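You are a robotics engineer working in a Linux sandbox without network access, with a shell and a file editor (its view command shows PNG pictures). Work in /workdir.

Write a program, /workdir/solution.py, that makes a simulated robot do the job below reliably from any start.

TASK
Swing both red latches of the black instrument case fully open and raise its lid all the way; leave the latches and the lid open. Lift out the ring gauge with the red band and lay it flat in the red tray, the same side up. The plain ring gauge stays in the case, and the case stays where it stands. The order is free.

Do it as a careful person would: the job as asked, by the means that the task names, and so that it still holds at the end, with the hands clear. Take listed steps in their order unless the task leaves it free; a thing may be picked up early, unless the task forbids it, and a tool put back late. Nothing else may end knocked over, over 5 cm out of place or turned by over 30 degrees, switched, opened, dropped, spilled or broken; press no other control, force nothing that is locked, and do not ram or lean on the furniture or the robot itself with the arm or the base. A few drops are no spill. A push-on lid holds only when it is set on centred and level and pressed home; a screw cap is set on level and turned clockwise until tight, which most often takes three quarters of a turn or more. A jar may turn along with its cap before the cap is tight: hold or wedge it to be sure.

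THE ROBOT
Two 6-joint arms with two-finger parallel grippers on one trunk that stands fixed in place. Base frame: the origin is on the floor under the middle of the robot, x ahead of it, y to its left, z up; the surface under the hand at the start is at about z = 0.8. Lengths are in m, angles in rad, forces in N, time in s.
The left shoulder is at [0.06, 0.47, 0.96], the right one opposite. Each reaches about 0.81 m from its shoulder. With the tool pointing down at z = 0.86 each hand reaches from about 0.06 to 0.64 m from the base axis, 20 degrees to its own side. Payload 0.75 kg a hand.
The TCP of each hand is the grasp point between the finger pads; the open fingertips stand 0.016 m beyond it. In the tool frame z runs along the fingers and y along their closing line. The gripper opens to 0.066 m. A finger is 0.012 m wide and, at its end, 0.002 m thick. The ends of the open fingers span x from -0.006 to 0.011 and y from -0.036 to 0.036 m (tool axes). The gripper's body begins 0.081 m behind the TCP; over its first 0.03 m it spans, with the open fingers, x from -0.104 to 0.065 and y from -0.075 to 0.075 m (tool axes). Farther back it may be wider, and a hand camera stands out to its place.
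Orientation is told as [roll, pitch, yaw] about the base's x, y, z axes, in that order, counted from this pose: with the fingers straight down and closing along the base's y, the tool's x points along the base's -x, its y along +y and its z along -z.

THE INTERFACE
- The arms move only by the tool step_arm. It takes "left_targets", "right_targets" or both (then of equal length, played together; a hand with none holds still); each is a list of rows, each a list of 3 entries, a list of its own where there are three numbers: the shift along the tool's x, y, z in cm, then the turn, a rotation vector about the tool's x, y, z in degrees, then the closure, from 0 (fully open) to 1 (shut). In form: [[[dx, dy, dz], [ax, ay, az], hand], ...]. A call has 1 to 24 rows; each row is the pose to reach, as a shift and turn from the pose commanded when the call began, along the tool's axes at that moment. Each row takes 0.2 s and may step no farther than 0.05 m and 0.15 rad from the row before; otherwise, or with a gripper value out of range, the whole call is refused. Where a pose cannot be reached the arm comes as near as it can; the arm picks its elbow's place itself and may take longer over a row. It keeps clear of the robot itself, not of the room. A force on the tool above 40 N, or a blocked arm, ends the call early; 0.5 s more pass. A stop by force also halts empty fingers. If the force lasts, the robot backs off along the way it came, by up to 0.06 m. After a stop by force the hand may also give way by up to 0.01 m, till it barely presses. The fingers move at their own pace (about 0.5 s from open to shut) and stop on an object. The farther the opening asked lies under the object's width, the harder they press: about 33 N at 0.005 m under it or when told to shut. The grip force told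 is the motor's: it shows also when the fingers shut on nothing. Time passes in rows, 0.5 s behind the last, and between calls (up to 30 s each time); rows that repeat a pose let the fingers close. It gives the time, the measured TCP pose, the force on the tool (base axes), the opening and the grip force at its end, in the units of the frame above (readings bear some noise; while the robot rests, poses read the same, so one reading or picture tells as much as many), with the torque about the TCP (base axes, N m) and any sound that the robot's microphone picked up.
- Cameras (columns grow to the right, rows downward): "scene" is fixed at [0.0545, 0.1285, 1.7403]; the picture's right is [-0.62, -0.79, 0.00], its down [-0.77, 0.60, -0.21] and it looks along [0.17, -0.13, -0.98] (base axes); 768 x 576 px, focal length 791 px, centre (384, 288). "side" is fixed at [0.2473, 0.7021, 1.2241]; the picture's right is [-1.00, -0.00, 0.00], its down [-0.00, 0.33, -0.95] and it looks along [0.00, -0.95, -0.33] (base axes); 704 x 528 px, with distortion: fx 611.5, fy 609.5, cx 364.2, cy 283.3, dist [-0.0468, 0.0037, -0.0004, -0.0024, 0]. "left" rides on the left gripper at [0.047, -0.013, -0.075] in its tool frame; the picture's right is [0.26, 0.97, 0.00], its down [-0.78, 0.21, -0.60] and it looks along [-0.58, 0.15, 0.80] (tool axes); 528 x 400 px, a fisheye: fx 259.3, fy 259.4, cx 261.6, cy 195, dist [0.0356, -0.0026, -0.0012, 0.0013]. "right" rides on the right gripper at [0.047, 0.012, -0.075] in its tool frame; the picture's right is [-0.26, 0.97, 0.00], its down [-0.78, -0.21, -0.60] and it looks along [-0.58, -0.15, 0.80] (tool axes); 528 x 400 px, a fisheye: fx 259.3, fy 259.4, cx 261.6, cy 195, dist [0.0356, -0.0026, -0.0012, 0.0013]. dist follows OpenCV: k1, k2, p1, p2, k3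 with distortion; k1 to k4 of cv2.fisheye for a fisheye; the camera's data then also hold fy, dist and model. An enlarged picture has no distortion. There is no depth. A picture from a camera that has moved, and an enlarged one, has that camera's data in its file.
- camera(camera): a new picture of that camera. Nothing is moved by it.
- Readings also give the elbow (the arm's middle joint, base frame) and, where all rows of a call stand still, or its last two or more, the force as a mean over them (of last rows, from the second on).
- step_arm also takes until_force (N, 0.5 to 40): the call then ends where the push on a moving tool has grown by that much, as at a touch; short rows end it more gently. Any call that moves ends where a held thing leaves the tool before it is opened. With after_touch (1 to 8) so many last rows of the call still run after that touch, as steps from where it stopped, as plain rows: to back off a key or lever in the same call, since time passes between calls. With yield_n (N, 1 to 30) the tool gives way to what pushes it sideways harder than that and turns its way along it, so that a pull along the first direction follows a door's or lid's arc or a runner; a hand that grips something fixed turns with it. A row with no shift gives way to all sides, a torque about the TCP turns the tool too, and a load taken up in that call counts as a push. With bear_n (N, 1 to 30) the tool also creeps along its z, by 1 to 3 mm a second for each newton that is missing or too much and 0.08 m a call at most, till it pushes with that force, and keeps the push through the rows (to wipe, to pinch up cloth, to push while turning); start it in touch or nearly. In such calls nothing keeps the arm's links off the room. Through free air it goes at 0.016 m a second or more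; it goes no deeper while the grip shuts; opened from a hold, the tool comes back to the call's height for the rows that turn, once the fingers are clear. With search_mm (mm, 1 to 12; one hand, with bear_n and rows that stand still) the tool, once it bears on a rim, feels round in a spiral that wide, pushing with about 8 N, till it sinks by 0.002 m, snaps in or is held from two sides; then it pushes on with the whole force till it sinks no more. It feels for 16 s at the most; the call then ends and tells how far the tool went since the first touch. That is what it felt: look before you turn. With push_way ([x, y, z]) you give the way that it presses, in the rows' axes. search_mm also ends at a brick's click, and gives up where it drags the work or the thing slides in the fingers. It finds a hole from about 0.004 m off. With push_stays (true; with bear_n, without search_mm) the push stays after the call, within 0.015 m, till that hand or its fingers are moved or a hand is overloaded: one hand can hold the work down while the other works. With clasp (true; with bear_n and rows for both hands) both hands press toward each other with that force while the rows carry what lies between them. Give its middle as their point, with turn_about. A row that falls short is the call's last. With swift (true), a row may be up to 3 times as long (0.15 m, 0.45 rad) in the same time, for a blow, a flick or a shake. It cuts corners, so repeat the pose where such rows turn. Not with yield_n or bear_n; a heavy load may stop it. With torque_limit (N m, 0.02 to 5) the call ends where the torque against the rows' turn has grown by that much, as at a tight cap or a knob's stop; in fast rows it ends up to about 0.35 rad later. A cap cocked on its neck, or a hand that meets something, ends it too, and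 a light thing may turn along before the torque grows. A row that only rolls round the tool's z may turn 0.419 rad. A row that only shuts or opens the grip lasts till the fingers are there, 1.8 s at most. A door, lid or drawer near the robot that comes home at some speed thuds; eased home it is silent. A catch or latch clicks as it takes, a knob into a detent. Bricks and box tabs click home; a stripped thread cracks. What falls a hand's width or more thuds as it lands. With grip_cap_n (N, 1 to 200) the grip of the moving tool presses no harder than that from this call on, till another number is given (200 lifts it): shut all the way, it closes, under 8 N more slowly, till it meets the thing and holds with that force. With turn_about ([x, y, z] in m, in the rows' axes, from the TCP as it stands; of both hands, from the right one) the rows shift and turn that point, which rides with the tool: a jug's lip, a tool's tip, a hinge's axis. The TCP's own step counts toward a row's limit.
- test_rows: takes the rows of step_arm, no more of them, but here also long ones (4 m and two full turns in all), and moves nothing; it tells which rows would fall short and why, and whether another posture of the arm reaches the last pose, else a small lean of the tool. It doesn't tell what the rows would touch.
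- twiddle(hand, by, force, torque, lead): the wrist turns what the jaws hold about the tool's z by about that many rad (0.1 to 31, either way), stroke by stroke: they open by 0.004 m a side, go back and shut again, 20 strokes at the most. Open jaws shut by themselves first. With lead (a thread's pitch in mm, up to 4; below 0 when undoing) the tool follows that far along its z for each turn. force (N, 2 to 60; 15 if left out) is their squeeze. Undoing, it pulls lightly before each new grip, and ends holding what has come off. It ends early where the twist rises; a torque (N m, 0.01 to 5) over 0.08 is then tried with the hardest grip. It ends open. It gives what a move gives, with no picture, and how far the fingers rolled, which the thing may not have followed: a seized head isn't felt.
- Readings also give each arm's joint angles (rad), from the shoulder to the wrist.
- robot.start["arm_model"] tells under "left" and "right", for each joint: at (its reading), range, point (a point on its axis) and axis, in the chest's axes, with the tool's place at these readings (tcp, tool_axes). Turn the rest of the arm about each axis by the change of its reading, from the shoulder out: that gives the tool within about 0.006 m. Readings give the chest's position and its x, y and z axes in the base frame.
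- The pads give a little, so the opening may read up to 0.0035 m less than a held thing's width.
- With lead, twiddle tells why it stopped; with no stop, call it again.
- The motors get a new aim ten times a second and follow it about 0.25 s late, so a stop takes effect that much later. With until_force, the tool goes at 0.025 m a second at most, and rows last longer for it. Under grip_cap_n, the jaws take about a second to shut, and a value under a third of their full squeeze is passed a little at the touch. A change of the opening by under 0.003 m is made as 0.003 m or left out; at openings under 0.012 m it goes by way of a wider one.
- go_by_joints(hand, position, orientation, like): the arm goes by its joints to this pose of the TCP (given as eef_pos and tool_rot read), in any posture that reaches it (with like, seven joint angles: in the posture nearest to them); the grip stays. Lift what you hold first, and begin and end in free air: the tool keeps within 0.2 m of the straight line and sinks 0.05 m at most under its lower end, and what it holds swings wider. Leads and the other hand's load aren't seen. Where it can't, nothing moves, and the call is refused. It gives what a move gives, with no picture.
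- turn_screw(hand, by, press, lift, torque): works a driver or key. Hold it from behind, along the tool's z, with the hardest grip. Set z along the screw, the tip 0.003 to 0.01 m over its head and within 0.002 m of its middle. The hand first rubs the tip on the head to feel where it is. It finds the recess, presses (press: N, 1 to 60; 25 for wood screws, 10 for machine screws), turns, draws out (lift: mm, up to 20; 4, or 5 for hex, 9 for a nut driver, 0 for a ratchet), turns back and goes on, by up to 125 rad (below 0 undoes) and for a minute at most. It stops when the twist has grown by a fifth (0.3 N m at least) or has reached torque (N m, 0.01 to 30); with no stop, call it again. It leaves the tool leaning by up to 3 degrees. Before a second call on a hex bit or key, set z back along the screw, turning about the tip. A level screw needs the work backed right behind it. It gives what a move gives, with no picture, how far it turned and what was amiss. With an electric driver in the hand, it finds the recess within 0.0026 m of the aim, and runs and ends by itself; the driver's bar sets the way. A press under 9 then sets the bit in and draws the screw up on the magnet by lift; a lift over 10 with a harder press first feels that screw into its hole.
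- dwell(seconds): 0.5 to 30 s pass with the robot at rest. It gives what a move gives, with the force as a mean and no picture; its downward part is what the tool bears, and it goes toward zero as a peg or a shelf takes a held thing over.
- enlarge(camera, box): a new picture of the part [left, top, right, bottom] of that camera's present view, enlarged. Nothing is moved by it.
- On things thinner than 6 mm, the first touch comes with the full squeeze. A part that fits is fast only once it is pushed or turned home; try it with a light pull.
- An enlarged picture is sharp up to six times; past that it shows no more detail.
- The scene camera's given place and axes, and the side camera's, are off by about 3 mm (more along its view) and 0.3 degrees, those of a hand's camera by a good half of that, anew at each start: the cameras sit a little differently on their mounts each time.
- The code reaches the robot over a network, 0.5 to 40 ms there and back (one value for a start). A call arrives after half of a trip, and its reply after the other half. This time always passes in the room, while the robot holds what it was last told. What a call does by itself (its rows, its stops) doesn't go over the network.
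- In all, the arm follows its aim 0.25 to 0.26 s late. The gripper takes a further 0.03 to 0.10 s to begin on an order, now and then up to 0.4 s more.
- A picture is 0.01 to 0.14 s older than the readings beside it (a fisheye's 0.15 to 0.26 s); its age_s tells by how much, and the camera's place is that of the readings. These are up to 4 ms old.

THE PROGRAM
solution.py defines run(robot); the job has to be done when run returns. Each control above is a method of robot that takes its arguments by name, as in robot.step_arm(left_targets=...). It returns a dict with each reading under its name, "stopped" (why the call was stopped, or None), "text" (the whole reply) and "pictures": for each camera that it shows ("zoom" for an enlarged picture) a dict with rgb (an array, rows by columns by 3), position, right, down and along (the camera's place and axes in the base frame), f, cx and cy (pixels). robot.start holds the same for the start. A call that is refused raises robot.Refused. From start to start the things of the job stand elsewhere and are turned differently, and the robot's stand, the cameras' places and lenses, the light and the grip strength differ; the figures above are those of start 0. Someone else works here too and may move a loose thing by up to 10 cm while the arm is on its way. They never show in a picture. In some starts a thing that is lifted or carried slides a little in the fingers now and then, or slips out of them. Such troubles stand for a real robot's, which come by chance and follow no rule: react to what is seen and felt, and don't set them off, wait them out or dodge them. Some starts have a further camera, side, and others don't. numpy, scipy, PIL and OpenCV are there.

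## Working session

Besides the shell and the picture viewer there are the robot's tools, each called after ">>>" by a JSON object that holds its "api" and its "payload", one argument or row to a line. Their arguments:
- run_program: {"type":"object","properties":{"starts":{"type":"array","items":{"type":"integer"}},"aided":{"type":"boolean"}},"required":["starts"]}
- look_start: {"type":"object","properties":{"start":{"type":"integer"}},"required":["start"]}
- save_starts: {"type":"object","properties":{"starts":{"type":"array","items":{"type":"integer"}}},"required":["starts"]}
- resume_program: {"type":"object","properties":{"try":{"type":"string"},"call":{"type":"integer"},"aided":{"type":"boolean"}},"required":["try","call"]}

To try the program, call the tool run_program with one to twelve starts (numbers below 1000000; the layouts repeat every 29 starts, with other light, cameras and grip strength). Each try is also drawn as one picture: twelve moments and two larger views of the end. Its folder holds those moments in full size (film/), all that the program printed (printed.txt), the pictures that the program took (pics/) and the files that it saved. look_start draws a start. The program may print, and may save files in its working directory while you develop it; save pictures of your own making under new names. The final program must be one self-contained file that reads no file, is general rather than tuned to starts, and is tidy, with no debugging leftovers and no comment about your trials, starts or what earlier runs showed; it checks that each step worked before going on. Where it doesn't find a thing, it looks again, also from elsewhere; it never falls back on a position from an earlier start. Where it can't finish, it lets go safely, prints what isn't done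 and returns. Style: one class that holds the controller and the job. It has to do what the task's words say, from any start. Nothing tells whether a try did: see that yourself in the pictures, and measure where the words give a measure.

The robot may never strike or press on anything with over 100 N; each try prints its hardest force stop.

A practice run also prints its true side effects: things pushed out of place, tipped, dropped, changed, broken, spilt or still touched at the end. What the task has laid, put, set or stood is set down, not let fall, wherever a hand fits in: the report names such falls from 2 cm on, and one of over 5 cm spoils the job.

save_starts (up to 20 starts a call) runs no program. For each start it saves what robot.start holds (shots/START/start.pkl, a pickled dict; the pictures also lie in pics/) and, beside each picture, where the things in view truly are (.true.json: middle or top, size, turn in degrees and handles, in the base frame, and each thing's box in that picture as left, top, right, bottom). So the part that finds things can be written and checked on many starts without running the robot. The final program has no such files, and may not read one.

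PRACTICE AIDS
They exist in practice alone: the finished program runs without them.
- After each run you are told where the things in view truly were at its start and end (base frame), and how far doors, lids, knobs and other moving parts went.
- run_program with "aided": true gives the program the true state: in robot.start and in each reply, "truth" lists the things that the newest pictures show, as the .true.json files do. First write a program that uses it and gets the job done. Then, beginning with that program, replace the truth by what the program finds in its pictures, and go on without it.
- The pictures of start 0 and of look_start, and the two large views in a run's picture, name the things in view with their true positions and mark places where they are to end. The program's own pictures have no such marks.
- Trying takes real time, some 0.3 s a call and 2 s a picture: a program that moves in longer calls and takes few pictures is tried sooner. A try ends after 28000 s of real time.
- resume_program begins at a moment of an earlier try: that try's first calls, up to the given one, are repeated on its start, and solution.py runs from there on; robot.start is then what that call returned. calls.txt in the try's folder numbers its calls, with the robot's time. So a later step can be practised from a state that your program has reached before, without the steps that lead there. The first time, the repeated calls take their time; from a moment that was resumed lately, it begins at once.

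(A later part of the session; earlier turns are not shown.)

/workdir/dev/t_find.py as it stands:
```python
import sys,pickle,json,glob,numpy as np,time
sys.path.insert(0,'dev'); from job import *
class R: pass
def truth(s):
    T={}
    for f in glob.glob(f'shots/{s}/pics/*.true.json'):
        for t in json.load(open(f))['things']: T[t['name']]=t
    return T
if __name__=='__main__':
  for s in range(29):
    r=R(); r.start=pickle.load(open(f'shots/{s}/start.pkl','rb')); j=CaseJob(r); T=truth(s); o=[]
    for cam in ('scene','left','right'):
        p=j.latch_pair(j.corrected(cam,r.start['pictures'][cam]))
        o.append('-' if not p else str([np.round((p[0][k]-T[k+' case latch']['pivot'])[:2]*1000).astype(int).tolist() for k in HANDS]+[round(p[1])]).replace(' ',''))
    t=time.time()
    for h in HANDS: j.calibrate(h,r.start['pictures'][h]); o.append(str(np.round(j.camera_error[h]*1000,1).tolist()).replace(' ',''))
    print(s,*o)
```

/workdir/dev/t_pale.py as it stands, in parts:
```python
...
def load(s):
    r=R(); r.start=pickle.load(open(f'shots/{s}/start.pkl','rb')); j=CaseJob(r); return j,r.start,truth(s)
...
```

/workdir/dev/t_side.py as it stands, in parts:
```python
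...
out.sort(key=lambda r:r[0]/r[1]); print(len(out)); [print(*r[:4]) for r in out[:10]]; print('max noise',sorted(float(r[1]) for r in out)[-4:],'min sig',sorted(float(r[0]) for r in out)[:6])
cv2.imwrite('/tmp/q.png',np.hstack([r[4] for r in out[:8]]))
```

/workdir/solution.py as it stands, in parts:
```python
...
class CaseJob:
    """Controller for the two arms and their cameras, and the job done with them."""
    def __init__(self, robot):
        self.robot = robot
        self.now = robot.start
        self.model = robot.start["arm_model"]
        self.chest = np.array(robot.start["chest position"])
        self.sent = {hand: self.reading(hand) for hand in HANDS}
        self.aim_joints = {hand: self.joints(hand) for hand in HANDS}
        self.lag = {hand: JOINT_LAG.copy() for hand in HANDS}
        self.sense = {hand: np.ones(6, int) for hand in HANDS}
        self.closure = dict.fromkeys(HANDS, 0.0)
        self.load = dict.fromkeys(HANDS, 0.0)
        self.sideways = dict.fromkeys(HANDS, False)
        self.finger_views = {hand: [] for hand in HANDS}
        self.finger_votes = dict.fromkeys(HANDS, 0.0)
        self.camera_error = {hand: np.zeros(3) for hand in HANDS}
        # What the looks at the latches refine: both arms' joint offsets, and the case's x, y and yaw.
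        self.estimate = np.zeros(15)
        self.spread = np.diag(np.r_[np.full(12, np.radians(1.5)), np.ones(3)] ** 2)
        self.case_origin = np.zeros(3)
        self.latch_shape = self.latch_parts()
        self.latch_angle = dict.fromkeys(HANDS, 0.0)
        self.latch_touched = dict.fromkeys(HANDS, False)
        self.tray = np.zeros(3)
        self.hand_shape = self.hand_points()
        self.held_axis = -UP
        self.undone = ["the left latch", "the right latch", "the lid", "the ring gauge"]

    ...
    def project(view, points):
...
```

>>> {"api": "run_program", "payload": {
  "starts": [98,99,100,101,102,103,104,105,106,107,108,109]
}}

```text
start 98: the program ran to its end; ended at 210 s after 140 calls; force stops 0; side effects: none; picture: runs/043_start98/film.png
truly, at the start (base frame, m): left case latch middle [0.449, 0.112, 0.836], turned to 0.0 degrees (shut 0.0, open 80.0); right case latch middle [0.449, -0.072, 0.836], turned to 0.0 degrees (shut 0.0, open 80.0); instrument case lid middle [0.548, 0.02, 0.85], turned to -0.0 degrees (shut 0.0, open 100.0); red-banded ring gauge middle [0.548, -0.03, 0.814], turned -88.0 degrees; scrap tray middle [0.446, -0.217, 0.812], turned 72.0 degrees; projector lamp switch middle [0.585, -0.2, 0.86], turned to -0.0 degrees (shut 0.0, open 70.0); instrument case middle [0.541, 0.02, 0.818], turned -90.0 degrees; projector focus dial middle [0.585, -0.28, 0.86], turned to -0.0 degrees (shut 0.0, open 200.0)
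truly, at the end (base frame, m): left case latch middle [0.439, 0.111, 0.817], turned to 80.0 degrees (shut 0.0, open 80.0); right case latch middle [0.439, -0.073, 0.817], turned to 80.0 degrees (shut 0.0, open 80.0); instrument case lid middle [0.671, 0.02, 0.923], turned to 100.0 degrees (shut 0.0, open 100.0); red-banded ring gauge middle [0.448, -0.227, 0.813], turned -112.0 degrees; scrap tray middle [0.452, -0.221, 0.812], turned 72.0 degrees; plain impact blank middle [0.45, 0.405, 0.809], turned -86.0 degrees; notched impact bar middle [0.45, 0.495, 0.809], turned -89.0 degrees; plain impact blank middle [0.49, 0.405, 0.809], turned -87.0 degrees; steel specimen tray middle [0.49, 0.45, 0.808], turned -90.0 degrees; notched impact bar middle [0.49, 0.495, 0.809], turned -92.0 degrees; test order middle [0.51, -0.5, 0.8], its own corners [[0.398, -0.437, 0.801], [0.413, -0.585, 0.8], [0.622, -0.563, 0.8], [0.607, -0.415, 0.8]], 100% lying open; plain impact blank middle [0.53, 0.405, 0.809], turned -88.0 degrees; notched impact bar middle [0.53, 0.495, 0.809], turned -94.0 degrees
truly, parts that move: left case latch turns from 0 (shut) to 80 (open) degrees: 0 at the start, 0 to 80 on the way, 80 at the end; right case latch turns from 0 (shut) to 80 (open) degrees: 0 at the start, 0 to 80 on the way, 80 at the end; instrument case lid turns from 0 (shut) to 100 (open) degrees: -0 at the start, -0 to 100 on the way, 100 at the end; projector lamp switch turns from 0 (shut) to 70 (open) degrees: -0 at the start, -0 to -0 on the way, -0 at the end; projector focus dial turns from 0 (shut) to 200 (open) degrees: -0 at the start, -0 to -0 on the way, -0 at the end; projector stage slides from -10 (shut) to 10 (open) mm: 0 at the start, 0 to 0 on the way, 0 at the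 end; right window bench top drawer slides from 0 (shut) to 380 (open) mm: 0 at the start, 0 to 0 on the way, 0 at the end; notching machine wheel turns from 0 (shut) to 720 (open) degrees: 0 at the start, 0 to 0 on the way, -0 at the end
The job is done.

start 99: the program ran to its end; ended at 200 s after 136 calls; force stops 0; side effects: none; picture: runs/043_start99/film.png
truly, at the start (base frame, m): left case latch middle [0.391, 0.121, 0.836], turned to 0.0 degrees (shut 0.0, open 80.0); right case latch middle [0.391, -0.063, 0.836], turned to 0.0 degrees (shut 0.0, open 80.0); instrument case lid middle [0.49, 0.029, 0.85], turned to -0.0 degrees (shut 0.0, open 100.0); scrap tray middle [0.441, -0.203, 0.812], turned 46.0 degrees; instrument case middle [0.483, 0.029, 0.818], turned -90.0 degrees; projector lamp switch middle [0.585, -0.15, 0.86], turned to -0.0 degrees (shut 0.0, open 70.0); projector focus dial middle [0.585, -0.23, 0.86], turned to -0.0 degrees (shut 0.0, open 200.0)
truly, at the end (base frame, m): left case latch middle [0.384, 0.122, 0.817], turned to 80.0 degrees (shut 0.0, open 80.0); right case latch middle [0.384, -0.062, 0.817], turned to 80.0 degrees (shut 0.0, open 80.0); instrument case lid middle [0.616, 0.03, 0.923], turned to 100.0 degrees (shut 0.0, open 100.0); red-banded ring gauge middle [0.442, -0.203, 0.813], turned -114.0 degrees; scrap tray middle [0.441, -0.203, 0.812], turned 46.0 degrees; plain impact blank middle [0.45, 0.455, 0.809], turned -86.0 degrees; notched impact bar middle [0.45, 0.545, 0.809], turned -89.0 degrees; plain impact blank middle [0.49, 0.455, 0.809], turned -87.0 degrees; steel specimen tray middle [0.49, 0.5, 0.808], turned -90.0 degrees; test order middle [0.51, -0.45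, 0.8], its own corners [[0.398, -0.387, 0.801], [0.413, -0.535, 0.8], [0.622, -0.513, 0.8], [0.607, -0.365, 0.8]], 100% lying open; notched impact bar middle [0.49, 0.545, 0.809], turned -92.0 degrees; plain impact blank middle [0.53, 0.455, 0.809], turned -88.0 degrees
truly, parts that move: left case latch turns from 0 (shut) to 80 (open) degrees: 0 at the start, 0 to 80 on the way, 80 at the end; right case latch turns from 0 (shut) to 80 (open) degrees: 0 at the start, 0 to 80 on the way, 80 at the end; instrument case lid turns from 0 (shut) to 100 (open) degrees: -0 at the start, -0 to 100 on the way, 100 at the end; projector lamp switch turns from 0 (shut) to 70 (open) degrees: -0 at the start, -0 to -0 on the way, -0 at the end; projector focus dial turns from 0 (shut) to 200 (open) degrees: -0 at the start, -0 to -0 on the way, -0 at the end; right window bench top drawer slides from 0 (shut) to 380 (open) mm: 0 at the start, 0 to 0 on the way, 0 at the end; projector stage slides from -10 (shut) to 10 (open) mm: 0 at the start, 0 to 0 on the way, 0 at the end; middle window bench drawer slides from 0 (shut) to 380 (open) mm: 0 at the start, 0 to 0 on the way, 0 at the end
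The job is done.

start 100: the program ran to its end; ended at 192 s after 129 calls; force stops 0; side effects: none; picture: runs/043_start100/film.png
truly, at the start (base frame, m): left case latch middle [0.341, 0.209, 0.836], turned to 0.0 degrees (shut 0.0, open 80.0); right case latch middle [0.341, 0.025, 0.836], turned to 0.0 degrees (shut 0.0, open 80.0); instrument case lid middle [0.44, 0.117, 0.85], turned to -0.0 degrees (shut 0.0, open 100.0); red-banded ring gauge middle [0.44, 0.067, 0.814], turned -88.0 degrees; scrap tray middle [0.382, -0.185, 0.812], turned 114.0 degrees; instrument case middle [0.433, 0.117, 0.818], turned -90.0 degrees; plain impact blank middle [0.4, 0.355, 0.809], turned -86.0 degrees; plain impact blank middle [0.44, 0.355, 0.809], turned -87.0 degrees; plain impact blank middle [0.48, 0.355, 0.809], turned -88.0 degrees; notching machine clamp lever middle [0.69, 0.235, 1.023], turned to 0.0 degrees (shut 0.0, open 70.0); steel specimen tray middle [0.44, 0.4, 0.808], turned -90.0 degrees; projector lamp switch middle [0.535, -0.25, 0.86], turned to -0.0 degrees (shut 0.0, open 70.0); notching clamp jaw middle [0.699, 0.18, 0.978], slid to 0.0 (shut 0.0, open 0.013); notched impact bar middle [0.4, 0.445, 0.809], turned -89.0 degrees; notched impact bar middle [0.44, 0.445, 0.809], turned -92.0 degrees; notching ram middle [0.743, 0.18, 1.163], slid to 0.0 (shut 0.0, open 0.12)
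truly, at the end (base frame, m): left case latch middle [0.332, 0.211, 0.817], turned to 80.0 degrees (shut 0.0, open 80.0); right case latch middle [0.333, 0.027, 0.817], turned to 80.0 degrees (shut 0.0, open 80.0); instrument case lid middle [0.564, 0.12, 0.923], turned to 99.8 degrees (shut 0.0, open 100.0); red-banded ring gauge middle [0.373, -0.188, 0.813], turned -96.0 degrees; scrap tray middle [0.383, -0.187, 0.812], turned 113.0 degrees; notched impact bar middle [0.4, 0.445, 0.809], turned -89.0 degrees; plain impact blank middle [0.4, 0.355, 0.809], turned -86.0 degrees; notched impact bar middle [0.44, 0.445, 0.809], turned -92.0 degrees; steel specimen tray middle [0.44, 0.4, 0.808], turned -90.0 degrees; plain impact blank middle [0.44, 0.355, 0.809], turned -87.0 degrees; notched impact bar middle [0.48, 0.445, 0.809], turned -94.0 degrees; plain impact blank middle [0.48, 0.355, 0.809], turned -88.0 degrees; test order middle [0.46, -0.55, 0.8], its own corners [[0.348, -0.487, 0.801], [0.363, -0.635, 0.8], [0.572, -0.613, 0.8], [0.557, -0.465, 0.8]], 100% lying open; projector focus dial middle [0.535, -0.33, 0.86], turned to -0.0 degrees (shut 0.0, open 200.0); cooling bath power switch middle [0.555, 0.51, 0.865], turned to -0.0 degrees (shut 0.0, open 70.0); projector lamp switch middle [0.535, -0.25, 0.86], turned to -0.0 degrees (shut 0.0, open 70.0)
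truly, parts that move: left case latch turns from 0 (shut) to 80 (open) degrees: 0 at the start, 0 to 80 on the way, 80 at the end; right case latch turns from 0 (shut) to 80 (open) degrees: 0 at the start, 0 to 80 on the way, 80 at the end; instrument case lid turns from 0 (shut) to 100 (open) degrees: -0 at the start, -0 to 99.8 on the way, 99.8 at the end; notching machine clamp lever turns from 0 (shut) to 70 (open) degrees: 0 at the start, 0 to 0 on the way, 0 at the end; projector lamp switch turns from 0 (shut) to 70 (open) degrees: -0 at the start, -0 to -0 on the way, -0 at the end; notching clamp jaw slides from 0 (shut) to 13 (open) mm: 0 at the start, 0 to 0 on the way, 0 at the end; notching ram slides from 0 (shut) to 120 (open) mm: 0 at the start, 0 to 0 on the way, 0 at the end; cooling bath power switch turns from 0 (shut) to 70 (open) degrees: -0 at the start, -0 to -0 on the way, -0 at the end
The job is done.

start 101: the program ran to its end; ended at 228 s after 160 calls; force stops 0; side effects: none; picture: runs/043_start101/film.png
truly, at the start (base frame, m): left case latch middle [0.391, 0.302, 0.836], turned to 0.0 degrees (shut 0.0, open 80.0); right case latch middle [0.391, 0.118, 0.836], turned to 0.0 degrees (shut 0.0, open 80.0); instrument case lid middle [0.49, 0.21, 0.85], turned to -0.0 degrees (shut 0.0, open 100.0); red-banded ring gauge middle [0.49, 0.16, 0.814], turned -88.0 degrees; scrap tray middle [0.499, -0.161, 0.812], turned -94.0 degrees; instrument case middle [0.483, 0.21, 0.818], turned -90.0 degrees; plain impact blank middle [0.45, 0.455, 0.809], turned -86.0 degrees; test order middle [0.51, -0.45, 0.8], its own corners [[0.398, -0.387, 0.801], [0.413, -0.535, 0.8], [0.622, -0.513, 0.8], [0.607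, -0.365, 0.8]], 100% lying open; plain impact blank middle [0.49, 0.455, 0.809], turned -87.0 degrees; plain impact blank middle [0.53, 0.455, 0.809], turned -88.0 degrees; notching machine clamp lever middle [0.74, 0.335, 1.023], turned to 0.0 degrees (shut 0.0, open 70.0)
truly, at the end (base frame, m): left case latch middle [0.386, 0.305, 0.817], turned to 80.0 degrees (shut 0.0, open 80.0); right case latch middle [0.383, 0.121, 0.817], turned to 80.0 degrees (shut 0.0, open 80.0); instrument case lid middle [0.616, 0.209, 0.923], turned to 100.0 degrees (shut 0.0, open 100.0); red-banded ring gauge middle [0.497, -0.161, 0.813], turned -113.0 degrees; scrap tray middle [0.499, -0.161, 0.812], turned -94.0 degrees; plain impact blank middle [0.45, 0.455, 0.809], turned -86.0 degrees; notched impact bar middle [0.45, 0.545, 0.809], turned -89.0 degrees; plain impact blank middle [0.49, 0.455, 0.809], turned -87.0 degrees; steel specimen tray middle [0.49, 0.5, 0.808], turned -90.0 degrees; test order middle [0.51, -0.45, 0.8], its own corners [[0.398, -0.387, 0.801], [0.413, -0.535, 0.8], [0.622, -0.513, 0.8], [0.607, -0.365, 0.8]], 100% lying open; notched impact bar middle [0.49, 0.545, 0.809], turned -92.0 degrees; plain impact blank middle [0.53, 0.455, 0.809], turned -88.0 degrees; thread ring gauge middle [0.498, 0.261, 0.814], turned -89.0 degrees; notched impact bar middle [0.53, 0.545, 0.809], turned -94.0 degrees
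truly, parts that move: left case latch turns from 0 (shut) to 80 (open) degrees: 0 at the start, 0 to 80 on the way, 80 at the end; right case latch turns from 0 (shut) to 80 (open) degrees: 0 at the start, 0 to 80 on the way, 80 at the end; instrument case lid turns from 0 (shut) to 100 (open) degrees: -0 at the start, -0 to 100 on the way, 100 at the end; notching machine clamp lever turns from 0 (shut) to 70 (open) degrees: 0 at the start, 0 to 0 on the way, 0 at the end; projector lamp switch turns from 0 (shut) to 70 (open) degrees: -0 at the start, -0 to -0 on the way, -0 at the end; projector focus dial turns from 0 (shut) to 200 (open) degrees: -0 at the start, -0 to -0 on the way, -0 at the end; middle window bench drawer slides from 0 (shut) to 380 (open) mm: 0 at the start, 0 to 0 on the way, 0 at the end; notching machine wheel turns from 0 (shut) to 720 (open) degrees: 0 at the start, 0 to 0 on the way, 0 at the end
The job is done.

start 102: the program ran to its end; ended at 199 s after 131 calls; force stops 0; side effects: none; picture: runs/043_start102/film.png
truly, at the start (base frame, m): left case latch middle [0.296, 0.112, 0.836], turned to 0.0 degrees (shut 0.0, open 80.0); right case latch middle [0.296, -0.072, 0.836], turned to 0.0 degrees (shut 0.0, open 80.0); instrument case lid middle [0.395, 0.02, 0.85], turned to -0.0 degrees (shut 0.0, open 100.0); scrap tray middle [0.388, -0.207, 0.812], turned -136.0 degrees; instrument case middle [0.388, 0.02, 0.818], turned -90.0 degrees; projector lamp switch middle [0.535, -0.2, 0.86], turned to -0.0 degrees (shut 0.0, open 70.0); projector focus dial middle [0.535, -0.28, 0.86], turned to -0.0 degrees (shut 0.0, open 200.0)
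truly, at the end (base frame, m): left case latch middle [0.289, 0.111, 0.817], turned to 80.0 degrees (shut 0.0, open 80.0); right case latch middle [0.288, -0.073, 0.817], turned to 80.0 degrees (shut 0.0, open 80.0); instrument case lid middle [0.52, 0.019, 0.923], turned to 99.8 degrees (shut 0.0, open 100.0); red-banded ring gauge middle [0.386, -0.208, 0.813], turned -97.0 degrees; scrap tray middle [0.388, -0.207, 0.812], turned -136.0 degrees; plain impact blank middle [0.4, 0.405, 0.809], turned -86.0 degrees; notched impact bar middle [0.4, 0.495, 0.809], turned -89.0 degrees; plain impact blank middle [0.44, 0.405, 0.809], turned -87.0 degrees; steel specimen tray middle [0.44, 0.45, 0.808], turned -90.0 degrees; notched impact bar middle [0.44, 0.495, 0.809], turned -92.0 degrees; test order middle [0.46, -0.5, 0.8], its own corners [[0.348, -0.437, 0.801], [0.363, -0.585, 0.8], [0.572, -0.563, 0.8], [0.557, -0.415, 0.8]], 100% lying open; plain impact blank middle [0.48, 0.405, 0.809], turned -88.0 degrees; notched impact bar middle [0.48, 0.495, 0.809], turned -94.0 degrees; projector focus dial middle [0.535, -0.28, 0.86], turned to -0.0 degrees (shut 0.0, open 200.0); cooling bath power switch middle [0.555, 0.56, 0.865], turned to -0.0 degrees (shut 0.0, open 70.0)
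truly, parts that move: left case latch turns from 0 (shut) to 80 (open) degrees: 0 at the start, 0 to 80 on the way, 80 at the end; right case latch turns from 0 (shut) to 80 (open) degrees: 0 at the start, 0 to 80 on the way, 80 at the end; instrument case lid turns from 0 (shut) to 100 (open) degrees: -0 at the start, -0 to 99.8 on the way, 99.8 at the end; projector lamp switch turns from 0 (shut) to 70 (open) degrees: -0 at the start, -0 to -0 on the way, -0 at the end; projector focus dial turns from 0 (shut) to 200 (open) degrees: -0 at the start, -0 to -0 on the way, -0 at the end; cooling bath power switch turns from 0 (shut) to 70 (open) degrees: -0 at the start, -0 to -0 on the way, -0 at the end; right window bench top drawer slides from 0 (shut) to 380 (open) mm: 0 at the start, 0 to 0 on the way, 0 at the end; middle window bench drawer slides from 0 (shut) to 380 (open) mm: 0 at the start, 0 to 0 on the way, 0 at the end
The job is done.

start 103: the program ran to its end; ended at 170 s after 121 calls; force stops 0; side effects: none; picture: runs/043_start103/film.png
truly, at the start (base frame, m): left case latch middle [0.341, 0.031, 0.836], turned to 0.0 degrees (shut 0.0, open 80.0); right case latch middle [0.341, -0.153, 0.836], turned to 0.0 degrees (shut 0.0, open 80.0); instrument case lid middle [0.44, -0.061, 0.85], turned to -0.0 degrees (shut 0.0, open 100.0); red-banded ring gauge middle [0.44, -0.111, 0.814], turned -88.0 degrees; scrap tray middle [0.439, -0.252, 0.812], turned -1.0 degrees; notched impact bar middle [0.4, 0.495, 0.809], turned -89.0 degrees; cooling bath power switch middle [0.555, 0.56, 0.865], turned to -0.0 degrees (shut 0.0, open 70.0); notched impact bar middle [0.44, 0.495, 0.809], turned -92.0 degrees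; plain impact blank middle [0.4, 0.405, 0.809], turned -86.0 degrees; steel specimen tray middle [0.44, 0.45, 0.808], turned -90.0 degrees; plain impact blank middle [0.44, 0.405, 0.809], turned -87.0 degrees; notched impact bar middle [0.48, 0.495, 0.809], turned -94.0 degrees; plain impact blank middle [0.48, 0.405, 0.809], turned -88.0 degrees; projector lamp switch middle [0.535, -0.2, 0.86], turned to -0.0 degrees (shut 0.0, open 70.0); notching machine clamp lever middle [0.69, 0.285, 1.023], turned to 0.0 degrees (shut 0.0, open 70.0); projector focus dial middle [0.535, -0.28, 0.86], turned to -0.0 degrees (shut 0.0, open 200.0)
truly, at the end (base frame, m): left case latch middle [0.327, 0.048, 0.817], turned to 80.0 degrees (shut 0.0, open 80.0); right case latch middle [0.308, -0.135, 0.817], turned to 80.0 degrees (shut 0.0, open 80.0); instrument case lid middle [0.548, -0.068, 0.923], turned to 100.0 degrees (shut 0.0, open 100.0); red-banded ring gauge middle [0.436, -0.25, 0.813], turned -107.0 degrees; scrap tray middle [0.439, -0.252, 0.812], turned -1.0 degrees; plain impact blank middle [0.4, 0.405, 0.809], turned -86.0 degrees; notched impact bar middle [0.4, 0.495, 0.809], turned -89.0 degrees; plain impact blank middle [0.44, 0.405, 0.809], turned -87.0 degrees; steel specimen tray middle [0.44, 0.45, 0.808], turned -90.0 degrees; notched impact bar middle [0.44, 0.495, 0.809], turned -92.0 degrees; plain impact blank middle [0.48, 0.405, 0.809], turned -88.0 degrees; test order middle [0.46, -0.5, 0.8], its own corners [[0.348, -0.437, 0.801], [0.363, -0.585, 0.8], [0.572, -0.563, 0.8], [0.557, -0.415, 0.8]], 100% lying open; notched impact bar middle [0.48, 0.495, 0.809], turned -94.0 degrees; projector focus dial middle [0.535, -0.28, 0.86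], turned to -0.0 degrees (shut 0.0, open 200.0); cooling bath power switch middle [0.555, 0.56, 0.865], turned to -0.0 degrees (shut 0.0, open 70.0); projector lamp switch middle [0.535, -0.2, 0.86], turned to -0.0 degrees (shut 0.0, open 70.0)
truly, parts that move: left case latch turns from 0 (shut) to 80 (open) degrees: 0 at the start, 0 to 80 on the way, 80 at the end; right case latch turns from 0 (shut) to 80 (open) degrees: 0 at the start, 0 to 80 on the way, 80 at the end; instrument case lid turns from 0 (shut) to 100 (open) degrees: -0 at the start, -0 to 100 on the way, 100 at the end; cooling bath power switch turns from 0 (shut) to 70 (open) degrees: -0 at the start, -0 to -0 on the way, -0 at the end; projector lamp switch turns from 0 (shut) to 70 (open) degrees: -0 at the start, -0 to -0 on the way, -0 at the end; notching machine clamp lever turns from 0 (shut) to 70 (open) degrees: 0 at the start, 0 to 0 on the way, 0 at the end; projector focus dial turns from 0 (shut) to 200 (open) degrees: -0 at the start, -0 to -0 on the way, -0 at the end; middle window bench drawer slides from 0 (shut) to 380 (open) mm: 0 at the start, 0 to 0 on the way, 0 at the end
The job is done.

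start 104: the program ran to its end; ended at 195 s after 136 calls; force stops 0; side effects: none; picture: runs/043_start104/film.png
truly, at the start (base frame, m): left case latch middle [0.341, 0.233, 0.836], turned to 0.0 degrees (shut 0.0, open 80.0); right case latch middle [0.341, 0.049, 0.836], turned to 0.0 degrees (shut 0.0, open 80.0); instrument case lid middle [0.44, 0.141, 0.85], turned to -0.0 degrees (shut 0.0, open 100.0); scrap tray middle [0.382, -0.079, 0.812], turned 179.0 degrees; thread ring gauge middle [0.44, 0.191, 0.814], turned -88.0 degrees; instrument case middle [0.433, 0.141, 0.818], turned -90.0 degrees; projector lamp switch middle [0.535, -0.15, 0.86], turned to -0.0 degrees (shut 0.0, open 70.0); projector focus dial middle [0.535, -0.23, 0.86], turned to -0.0 degrees (shut 0.0, open 200.0); plain impact blank middle [0.4, 0.455, 0.809], turned -86.0 degrees; plain impact blank middle [0.44, 0.455, 0.809], turned -87.0 degrees; notching machine clamp lever middle [0.69, 0.335, 1.023], turned to 0.0 degrees (shut 0.0, open 70.0); plain impact blank middle [0.48, 0.455, 0.809], turned -88.0 degrees; notching clamp jaw middle [0.699, 0.28, 0.978], slid to 0.0 (shut 0.0, open 0.013)
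truly, at the end (base frame, m): left case latch middle [0.337, 0.242, 0.817], turned to 80.0 degrees (shut 0.0, open 80.0); right case latch middle [0.333, 0.058, 0.817], turned to 80.0 degrees (shut 0.0, open 80.0); instrument case lid middle [0.567, 0.145, 0.923], turned to 100.0 degrees (shut 0.0, open 100.0); red-banded ring gauge middle [0.385, -0.079, 0.813], turned -104.0 degrees; scrap tray middle [0.383, -0.079, 0.812], turned 179.0 degrees; plain impact blank middle [0.4, 0.455, 0.809], turned -86.0 degrees; notched impact bar middle [0.4, 0.545, 0.809], turned -89.0 degrees; plain impact blank middle [0.44, 0.455, 0.809], turned -87.0 degrees; steel specimen tray middle [0.44, 0.5, 0.808], turned -90.0 degrees; test order middle [0.46, -0.45, 0.8], its own corners [[0.348, -0.387, 0.801], [0.363, -0.535, 0.8], [0.572, -0.513, 0.8], [0.557, -0.365, 0.8]], 100% lying open; notched impact bar middle [0.44, 0.545, 0.809], turned -92.0 degrees; plain impact blank middle [0.48, 0.455, 0.809], turned -88.0 degrees; notched impact bar middle [0.48, 0.545, 0.809], turned -94.0 degrees; thread ring gauge middle [0.448, 0.197, 0.814], turned -89.0 degrees; projector focus dial middle [0.535, -0.23, 0.86], turned to -0.0 degrees (shut 0.0, open 200.0)
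truly, parts that move: left case latch turns from 0 (shut) to 80 (open) degrees: 0 at the start, 0 to 80 on the way, 80 at the end; right case latch turns from 0 (shut) to 80 (open) degrees: 0 at the start, 0 to 80 on the way, 80 at the end; instrument case lid turns from 0 (shut) to 100 (open) degrees: -0 at the start, -0 to 100 on the way, 100 at the end; projector lamp switch turns from 0 (shut) to 70 (open) degrees: -0 at the start, -0 to -0 on the way, -0 at the end; projector focus dial turns from 0 (shut) to 200 (open) degrees: -0 at the start, -0 to -0 on the way, -0 at the end; notching machine clamp lever turns from 0 (shut) to 70 (open) degrees: 0 at the start, 0 to 0 on the way, 0 at the end; notching clamp jaw slides from 0 (shut) to 13 (open) mm: 0 at the start, 0 to 0 on the way, 0 at the end; cooling bath power switch turns from 0 (shut) to 70 (open) degrees: -0 at the start, -0 to -0 on the way, -0 at the end
The job is done.

start 105: the program ran to its end; ended at 204 s after 140 calls; force stops 0; side effects: none; picture: runs/043_start105/film.png
truly, at the start (base frame, m): left case latch middle [0.341, 0.133, 0.836], turned to 0.0 degrees (shut 0.0, open 80.0); right case latch middle [0.341, -0.051, 0.836], turned to 0.0 degrees (shut 0.0, open 80.0); instrument case lid middle [0.44, 0.041, 0.85], turned to -0.0 degrees (shut 0.0, open 100.0); red-banded ring gauge middle [0.44, -0.009, 0.814], turned -88.0 degrees; scrap tray middle [0.487, -0.182, 0.812], turned -87.0 degrees; instrument case middle [0.433, 0.041, 0.818], turned -90.0 degrees; projector lamp switch middle [0.535, -0.25, 0.86], turned to -0.0 degrees (shut 0.0, open 70.0); plain impact blank middle [0.4, 0.355, 0.809], turned -86.0 degrees; plain impact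 blank middle [0.44, 0.355, 0.809], turned -87.0 degrees; plain impact blank middle [0.48, 0.355, 0.809], turned -88.0 degrees; notching machine clamp lever middle [0.69, 0.235, 1.023], turned to 0.0 degrees (shut 0.0, open 70.0); projector focus dial middle [0.535, -0.33, 0.86], turned to -0.0 degrees (shut 0.0, open 200.0)
truly, at the end (base frame, m): left case latch middle [0.335, 0.134, 0.817], turned to 80.0 degrees (shut 0.0, open 80.0); right case latch middle [0.336, -0.05, 0.817], turned to 80.0 degrees (shut 0.0, open 80.0); instrument case lid middle [0.567, 0.043, 0.923], turned to 100.0 degrees (shut 0.0, open 100.0); red-banded ring gauge middle [0.485, -0.18, 0.813], turned -102.0 degrees; scrap tray middle [0.485, -0.182, 0.812], turned -87.0 degrees; notched impact bar middle [0.4, 0.445, 0.809], turned -89.0 degrees; plain impact blank middle [0.4, 0.355, 0.809], turned -86.0 degrees; notched impact bar middle [0.44, 0.445, 0.809], turned -92.0 degrees; steel specimen tray middle [0.44, 0.4, 0.808], turned -90.0 degrees; plain impact blank middle [0.44, 0.355, 0.809], turned -87.0 degrees; notched impact bar middle [0.48, 0.445, 0.809], turned -94.0 degrees; plain impact blank middle [0.48, 0.355, 0.809], turned -88.0 degrees; test order middle [0.46, -0.55, 0.8], its own corners [[0.348, -0.487, 0.801], [0.363, -0.635, 0.8], [0.572, -0.613, 0.8], [0.557, -0.465, 0.8]], 100% lying open; projector focus dial middle [0.535, -0.33, 0.86], turned to -0.0 degrees (shut 0.0, open 200.0); cooling bath power switch middle [0.555, 0.51, 0.865], turned to -0.0 degrees (shut 0.0, open 70.0); projector lamp switch middle [0.535, -0.25, 0.86], turned to -0.0 degrees (shut 0.0, open 70.0)
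truly, parts that move: left case latch turns from 0 (shut) to 80 (open) degrees: 0 at the start, 0 to 80 on the way, 80 at the end; right case latch turns from 0 (shut) to 80 (open) degrees: 0 at the start, 0 to 80 on the way, 80 at the end; instrument case lid turns from 0 (shut) to 100 (open) degrees: -0 at the start, -0 to 100 on the way, 100 at the end; projector lamp switch turns from 0 (shut) to 70 (open) degrees: -0 at the start, -0 to -0 on the way, -0 at the end; notching machine clamp lever turns from 0 (shut) to 70 (open) degrees: 0 at the start, 0 to 0 on the way, 0 at the end; projector focus dial turns from 0 (shut) to 200 (open) degrees: -0 at the start, -0 to -0 on the way, -0 at the end; cooling bath power switch turns from 0 (shut) to 70 (open) degrees: -0 at the start, -0 to -0 on the way, -0 at the end; cooling bath temperature dial turns from 0 (shut) to 120 (open) degrees: -0 at the start, -0 to -0 on the way, -0 at the end
The job is done.

start 106: the program ran to its end; ended at 200 s after 133 calls; force stops 0; side effects: none; picture: runs/043_start106/film.png
truly, at the start (base frame, m): left case latch middle [0.385, 0.112, 0.836], turned to 0.0 degrees (shut 0.0, open 80.0); right case latch middle [0.385, -0.072, 0.836], turned to 0.0 degrees (shut 0.0, open 80.0); instrument case lid middle [0.484, 0.02, 0.85], turned to -0.0 degrees (shut 0.0, open 100.0); red-banded ring gauge middle [0.484, -0.03, 0.814], turned -88.0 degrees; scrap tray middle [0.46, -0.285, 0.812], turned 132.0 degrees; projector lamp switch middle [0.535, -0.2, 0.86], turned to -0.0 degrees (shut 0.0, open 70.0); projector focus dial middle [0.535, -0.28, 0.86], turned to -0.0 degrees (shut 0.0, open 200.0); instrument case middle [0.477, 0.02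, 0.818], turned -90.0 degrees; plain impact blank middle [0.4, 0.405, 0.809], turned -86.0 degrees
truly, at the end (base frame, m): left case latch middle [0.377, 0.111, 0.817], turned to 80.0 degrees (shut 0.0, open 80.0); right case latch middle [0.378, -0.073, 0.817], turned to 80.0 degrees (shut 0.0, open 80.0); instrument case lid middle [0.609, 0.019, 0.923], turned to 100.0 degrees (shut 0.0, open 100.0); red-banded ring gauge middle [0.45, -0.295, 0.813], turned -124.0 degrees; scrap tray middle [0.458, -0.285, 0.812], turned 132.0 degrees; plain impact blank middle [0.4, 0.405, 0.809], turned -86.0 degrees; notched impact bar middle [0.4, 0.495, 0.809], turned -89.0 degrees; plain impact blank middle [0.44, 0.405, 0.809], turned -87.0 degrees; steel specimen tray middle [0.44, 0.45, 0.808], turned -90.0 degrees; notched impact bar middle [0.44, 0.495, 0.809], turned -92.0 degrees; plain impact blank middle [0.48, 0.405, 0.809], turned -88.0 degrees; test order middle [0.46, -0.5, 0.8], its own corners [[0.348, -0.437, 0.801], [0.363, -0.585, 0.8], [0.572, -0.563, 0.8], [0.557, -0.415, 0.8]], 100% lying open; notched impact bar middle [0.48, 0.495, 0.809], turned -94.0 degrees; projector focus dial middle [0.535, -0.28, 0.86], turned to -0.0 degrees (shut 0.0, open 200.0); cooling bath power switch middle [0.555, 0.56, 0.865], turned to -0.0 degrees (shut 0.0, open 70.0)
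truly, parts that move: left case latch turns from 0 (shut) to 80 (open) degrees: 0 at the start, 0 to 80 on the way, 80 at the end; right case latch turns from 0 (shut) to 80 (open) degrees: 0 at the start, 0 to 80 on the way, 80 at the end; instrument case lid turns from 0 (shut) to 100 (open) degrees: -0 at the start, -0 to 100 on the way, 100 at the end; projector lamp switch turns from 0 (shut) to 70 (open) degrees: -0 at the start, -0 to -0 on the way, -0 at the end; projector focus dial turns from 0 (shut) to 200 (open) degrees: -0 at the start, -0 to -0 on the way, -0 at the end; cooling bath power switch turns from 0 (shut) to 70 (open) degrees: -0 at the start, -0 to -0 on the way, -0 at the end; projector stage slides from -10 (shut) to 10 (open) mm: 0 at the start, 0 to 0 on the way, 0 at the end; right window bench top drawer slides from 0 (shut) to 380 (open) mm: 0 at the start, 0 to 0 on the way, 0 at the end
The job is done.

start 107: the program ran to its end; ended at 177 s after 126 calls; force stops 0; side effects: none; picture: runs/043_start107/film.png
truly, at the start (base frame, m): left case latch middle [0.341, 0.042, 0.836], turned to 0.0 degrees (shut 0.0, open 80.0); right case latch middle [0.341, -0.142, 0.836], turned to 0.0 degrees (shut 0.0, open 80.0); instrument case lid middle [0.44, -0.05, 0.85], turned to -0.0 degrees (shut 0.0, open 100.0); scrap tray middle [0.365, -0.261, 0.812], turned -92.0 degrees; thread ring gauge middle [0.44, 0.0, 0.814], turned -88.0 degrees; projector lamp switch middle [0.535, -0.2, 0.86], turned to -0.0 degrees (shut 0.0, open 70.0); instrument case middle [0.433, -0.05, 0.818], turned -90.0 degrees; projector focus dial middle [0.535, -0.28, 0.86], turned to -0.0 degrees (shut 0.0, open 200.0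)
truly, at the end (base frame, m): left case latch middle [0.329, 0.06, 0.817], turned to 80.0 degrees (shut 0.0, open 80.0); right case latch middle [0.309, -0.123, 0.817], turned to 80.0 degrees (shut 0.0, open 80.0); instrument case lid middle [0.55, -0.057, 0.923], turned to 100.0 degrees (shut 0.0, open 100.0); red-banded ring gauge middle [0.373, -0.261, 0.813], turned -105.0 degrees; scrap tray middle [0.372, -0.262, 0.812], turned -88.0 degrees; test order middle [0.46, -0.5, 0.8], its own corners [[0.348, -0.437, 0.801], [0.363, -0.585, 0.8], [0.572, -0.563, 0.8], [0.557, -0.415, 0.8]], 100% lying open; projector focus dial middle [0.535, -0.28, 0.86], turned to -0.0 degrees (shut 0.0, open 200.0); projector lamp switch middle [0.535, -0.2, 0.86], turned to -0.0 degrees (shut 0.0, open 70.0)
truly, parts that move: left case latch turns from 0 (shut) to 80 (open) degrees: 0 at the start, 0 to 80 on the way, 80 at the end; right case latch turns from 0 (shut) to 80 (open) degrees: 0 at the start, 0 to 80 on the way, 80 at the end; instrument case lid turns from 0 (shut) to 100 (open) degrees: -0 at the start, -0 to 100 on the way, 100 at the end; projector lamp switch turns from 0 (shut) to 70 (open) degrees: -0 at the start, -0 to -0 on the way, -0 at the end; projector focus dial turns from 0 (shut) to 200 (open) degrees: -0 at the start, -0 to -0 on the way, -0 at the end; middle window bench drawer slides from 0 (shut) to 380 (open) mm: 0 at the start, 0 to 0 on the way, 0 at the end; notching machine clamp lever turns from 0 (shut) to 70 (open) degrees: 0 at the start, 0 to 0 on the way, 0 at the end; notching machine wheel turns from 0 (shut) to 720 (open) degrees: 0 at the start, 0 to 0 on the way, 0 at the end
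The job is done.

start 108: the program ran to its end; ended at 223 s after 154 calls; force stops 0; side effects: none; picture: runs/043_start108/film.png
truly, at the start (base frame, m): left case latch middle [0.341, 0.251, 0.836], turned to 0.0 degrees (shut 0.0, open 80.0); right case latch middle [0.341, 0.067, 0.836], turned to 0.0 degrees (shut 0.0, open 80.0); instrument case lid middle [0.44, 0.159, 0.85], turned to -0.0 degrees (shut 0.0, open 100.0); red-banded ring gauge middle [0.44, 0.109, 0.814], turned -88.0 degrees; scrap tray middle [0.421, -0.151, 0.812], turned 24.0 degrees; thread ring gauge middle [0.44, 0.209, 0.814], turned -88.0 degrees; instrument case middle [0.433, 0.159, 0.818], turned -90.0 degrees; plain impact blank middle [0.4, 0.405, 0.809], turned -86.0 degrees; plain impact blank middle [0.44, 0.405, 0.809], turned -87.0 degrees; notching machine clamp lever middle [0.69, 0.285, 1.023], turned to 0.0 degrees (shut 0.0, open 70.0); plain impact blank middle [0.48, 0.405, 0.809], turned -88.0 degrees; steel specimen tray middle [0.44, 0.45, 0.808], turned -90.0 degrees; test order middle [0.46, -0.5, 0.8], its own corners [[0.348, -0.437, 0.801], [0.363, -0.585, 0.8], [0.572, -0.563, 0.8], [0.557, -0.415, 0.8]], 100% lying open; notching clamp jaw middle [0.699, 0.23, 0.978], slid to 0.0 (shut 0.0, open 0.013); notched impact bar middle [0.4, 0.495, 0.809], turned -89.0 degrees; notched impact bar middle [0.44, 0.495, 0.809], turned -92.0 degrees
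truly, at the end (base frame, m): left case latch middle [0.335, 0.244, 0.817], turned to 80.0 degrees (shut 0.0, open 80.0); right case latch middle [0.337, 0.06, 0.817], turned to 80.0 degrees (shut 0.0, open 80.0); instrument case lid middle [0.567, 0.155, 0.923], turned to 100.0 degrees (shut 0.0, open 100.0); red-banded ring gauge middle [0.417, -0.149, 0.813], turned -107.0 degrees; scrap tray middle [0.42, -0.151, 0.812], turned 24.0 degrees; plain impact blank middle [0.4, 0.405, 0.809], turned -86.0 degrees; notched impact bar middle [0.4, 0.495, 0.809], turned -89.0 degrees; plain impact blank middle [0.44, 0.405, 0.809], turned -87.0 degrees; steel specimen tray middle [0.44, 0.45, 0.808], turned -90.0 degrees; notched impact bar middle [0.44, 0.495, 0.809], turned -92.0 degrees; test order middle [0.46, -0.5, 0.8], its own corners [[0.348, -0.437, 0.801], [0.363, -0.585, 0.8], [0.572, -0.563, 0.8], [0.557, -0.415, 0.8]], 100% lying open; plain impact blank middle [0.48, 0.405, 0.809], turned -88.0 degrees; notched impact bar middle [0.48, 0.495, 0.809], turned -94.0 degrees; projector focus dial middle [0.535, -0.28, 0.86], turned to -0.0 degrees (shut 0.0, open 200.0); thread ring gauge middle [0.447, 0.203, 0.814], turned -87.0 degrees
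truly, parts that move: left case latch turns from 0 (shut) to 80 (open) degrees: 0 at the start, 0 to 80 on the way, 80 at the end; right case latch turns from 0 (shut) to 80 (open) degrees: 0 at the start, 0 to 80 on the way, 80 at the end; instrument case lid turns from 0 (shut) to 100 (open) degrees: -0 at the start, -0 to 100 on the way, 100 at the end; notching machine clamp lever turns from 0 (shut) to 70 (open) degrees: 0 at the start, 0 to 0 on the way, 0 at the end; notching clamp jaw slides from 0 (shut) to 13 (open) mm: 0 at the start, 0 to 0 on the way, 0 at the end; projector focus dial turns from 0 (shut) to 200 (open) degrees: -0 at the start, -0 to -0 on the way, -0 at the end; projector stage wheel turns from -360 (shut) to 360 (open) degrees: 0 at the start, 0 to 0 on the way, 0 at the end; projector lamp switch turns from 0 (shut) to 70 (open) degrees: -0 at the start, -0 to -0 on the way, -0 at the end
The job is done.

start 109: the program ran to its end; ended at 232 s after 160 calls; force stops 0; side effects: none; picture: runs/043_start109/film.png
truly, at the start (base frame, m): left case latch middle [0.391, 0.131, 0.836], turned to 0.0 degrees (shut 0.0, open 80.0); right case latch middle [0.391, -0.053, 0.836], turned to 0.0 degrees (shut 0.0, open 80.0); instrument case lid middle [0.49, 0.039, 0.85], turned to -0.0 degrees (shut 0.0, open 100.0); scrap tray middle [0.456, -0.217, 0.812], turned 7.0 degrees; thread ring gauge middle [0.49, 0.089, 0.814], turned -88.0 degrees; instrument case middle [0.483, 0.039, 0.818], turned -90.0 degrees; plain impact blank middle [0.45, 0.355, 0.809], turned -86.0 degrees; projector lamp switch middle [0.585, -0.25, 0.86], turned to -0.0 degrees (shut 0.0, open 70.0)
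truly, at the end (base frame, m): left case latch middle [0.384, 0.129, 0.817], turned to 80.0 degrees (shut 0.0, open 80.0); right case latch middle [0.385, -0.055, 0.817], turned to 80.0 degrees (shut 0.0, open 80.0); instrument case lid middle [0.617, 0.039, 0.923], turned to 100.0 degrees (shut 0.0, open 100.0); red-banded ring gauge middle [0.45, -0.22, 0.813], turned -120.0 degrees; scrap tray middle [0.456, -0.218, 0.812], turned 7.0 degrees; notched impact bar middle [0.45, 0.445, 0.809], turned -89.0 degrees; plain impact blank middle [0.45, 0.355, 0.809], turned -86.0 degrees; notched impact bar middle [0.49, 0.445, 0.809], turned -92.0 degrees; steel specimen tray middle [0.49, 0.4, 0.808], turned -90.0 degrees; plain impact blank middle [0.49, 0.355, 0.809], turned -87.0 degrees; notched impact bar middle [0.53, 0.445, 0.809], turned -94.0 degrees; plain impact blank middle [0.53, 0.355, 0.809], turned -88.0 degrees; test order middle [0.51, -0.55, 0.8], its own corners [[0.398, -0.487, 0.801], [0.413, -0.635, 0.8], [0.622, -0.613, 0.8], [0.607, -0.465, 0.8]], 100% lying open; projector focus dial middle [0.585, -0.33, 0.86], turned to -0.0 degrees (shut 0.0, open 200.0)
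truly, parts that move: left case latch turns from 0 (shut) to 80 (open) degrees: 0 at the start, 0 to 80 on the way, 80 at the end; right case latch turns from 0 (shut) to 80 (open) degrees: 0 at the start, 0 to 80 on the way, 80 at the end; instrument case lid turns from 0 (shut) to 100 (open) degrees: -0 at the start, -0 to 100 on the way, 100 at the end; projector lamp switch turns from 0 (shut) to 70 (open) degrees: -0 at the start, -0 to -0 on the way, -0 at the end; projector focus dial turns from 0 (shut) to 200 (open) degrees: -0 at the start, -0 to -0 on the way, -0 at the end; middle window bench drawer slides from 0 (shut) to 380 (open) mm: 0 at the start, 0 to 0 on the way, 0 at the end; notching machine wheel turns from 0 (shut) to 720 (open) degrees: 0 at the start, 0 to 0 on the way, 0 at the end; right window bench top drawer slides from 0 (shut) to 380 (open) mm: 0 at the start, 0 to 0 on the way, 0 at the end
The job is done.
```

```bash
cd /workdir; cmp solution.py dev/old/final_v10.py && echo final; for s in $(seq 98 109); do d=runs/043_start$s; echo $s scenes=$(ls $d/pics | grep -c scene.png) joints=$(grep go_by $d/calls.txt | cut -d' ' -f1 | tr '\n' ' '); done; python3 - <<'E'
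import sys; sys.path.insert(0,'dev')
from t_pale import *
rows=[]
for s in range(98,110):
    f=sorted(glob.glob(f'runs/043_start{s}/pics/*_scene.png'))[-1]; v=json.load(open(f[:-3]+'json')); im=cv2.imread(f); T=truth(s%29); c=np.array(T['instrument case lid']['centre'])
    y,x=np.meshgrid(np.linspace(c[1]+.14,c[1]-.46,420),np.linspace(c[0]+.15,c[0]-.19,238))
    u=CaseJob.project(dict(v,position=np.array(v['position'])),np.c_[x.ravel(),y.ravel(),np.full(x.size,.82)]).reshape(238,420,2).astype(np.float32)
    t=cv2.remap(im,u[...,0],u[...,1],1); cv2.putText(t,f'{s}',(3,14),0,.5,(0,255,255)); rows.append(t)
cv2.imwrite('/tmp/q.png',np.vstack([np.hstack(rows[i:i+3]) for i in(0,3,6,9)]))
E
```

```text
final
98 scenes=5 joints=4 32 33 62
99 scenes=5 joints=4 31 32 60
100 scenes=5 joints=4 29 30 55
101 scenes=6 joints=4 32 33 61
102 scenes=5 joints=4 29 30 57
103 scenes=5 joints=4 29 30 57
104 scenes=5 joints=4 31 32 61
105 scenes=5 joints=4 33 34 63
106 scenes=5 joints=4 32 33 61
107 scenes=5 joints=4 29 30 60
108 scenes=6 joints=4 32 33 59
109 scenes=6 joints=4 34 35 65 126
```

View /tmp/q.png

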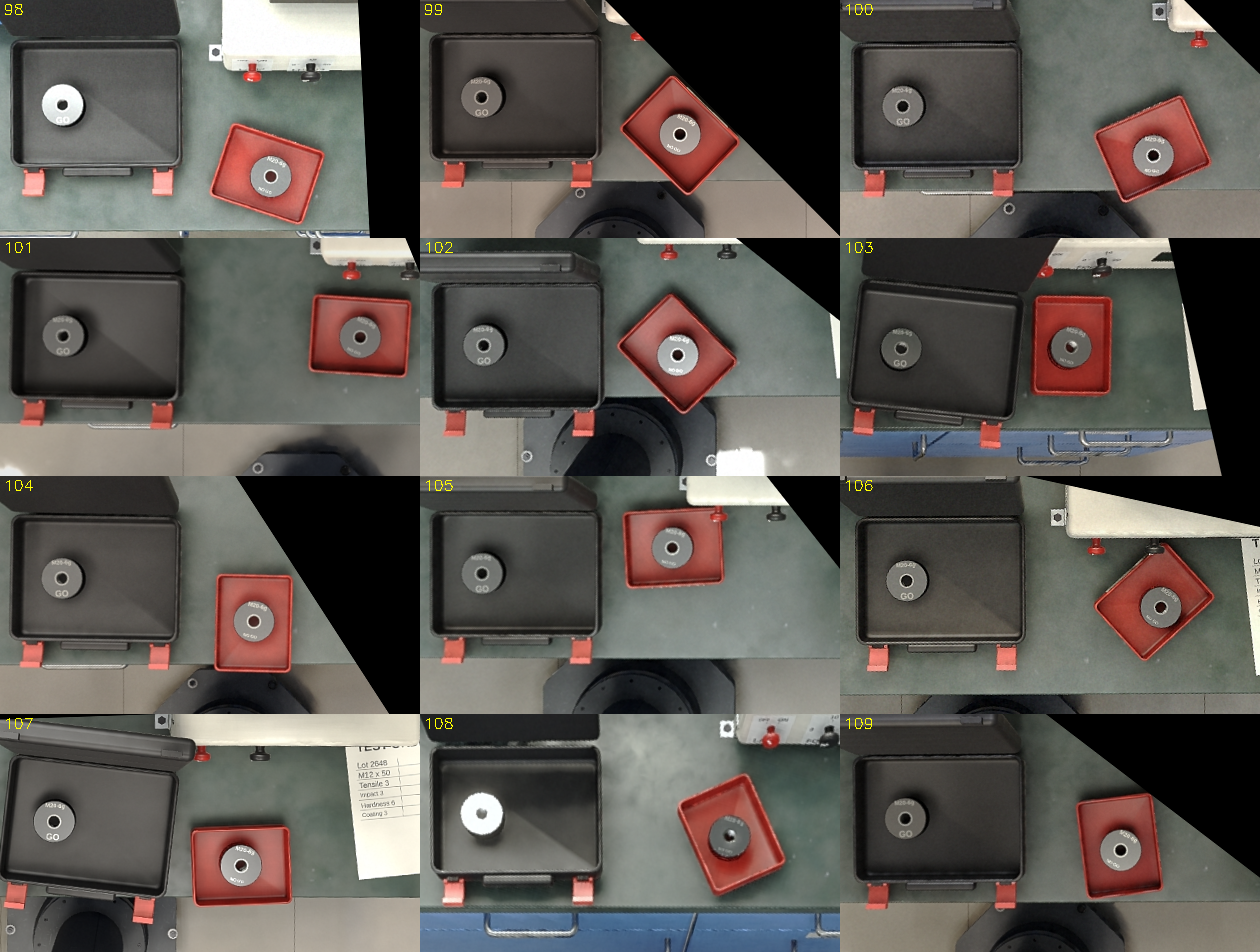

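```bash
cd /workdir; cat > solution.py <<'E'
def run(robot):
    print(robot.start["stopped"])
E
```

```text
(no output)
```

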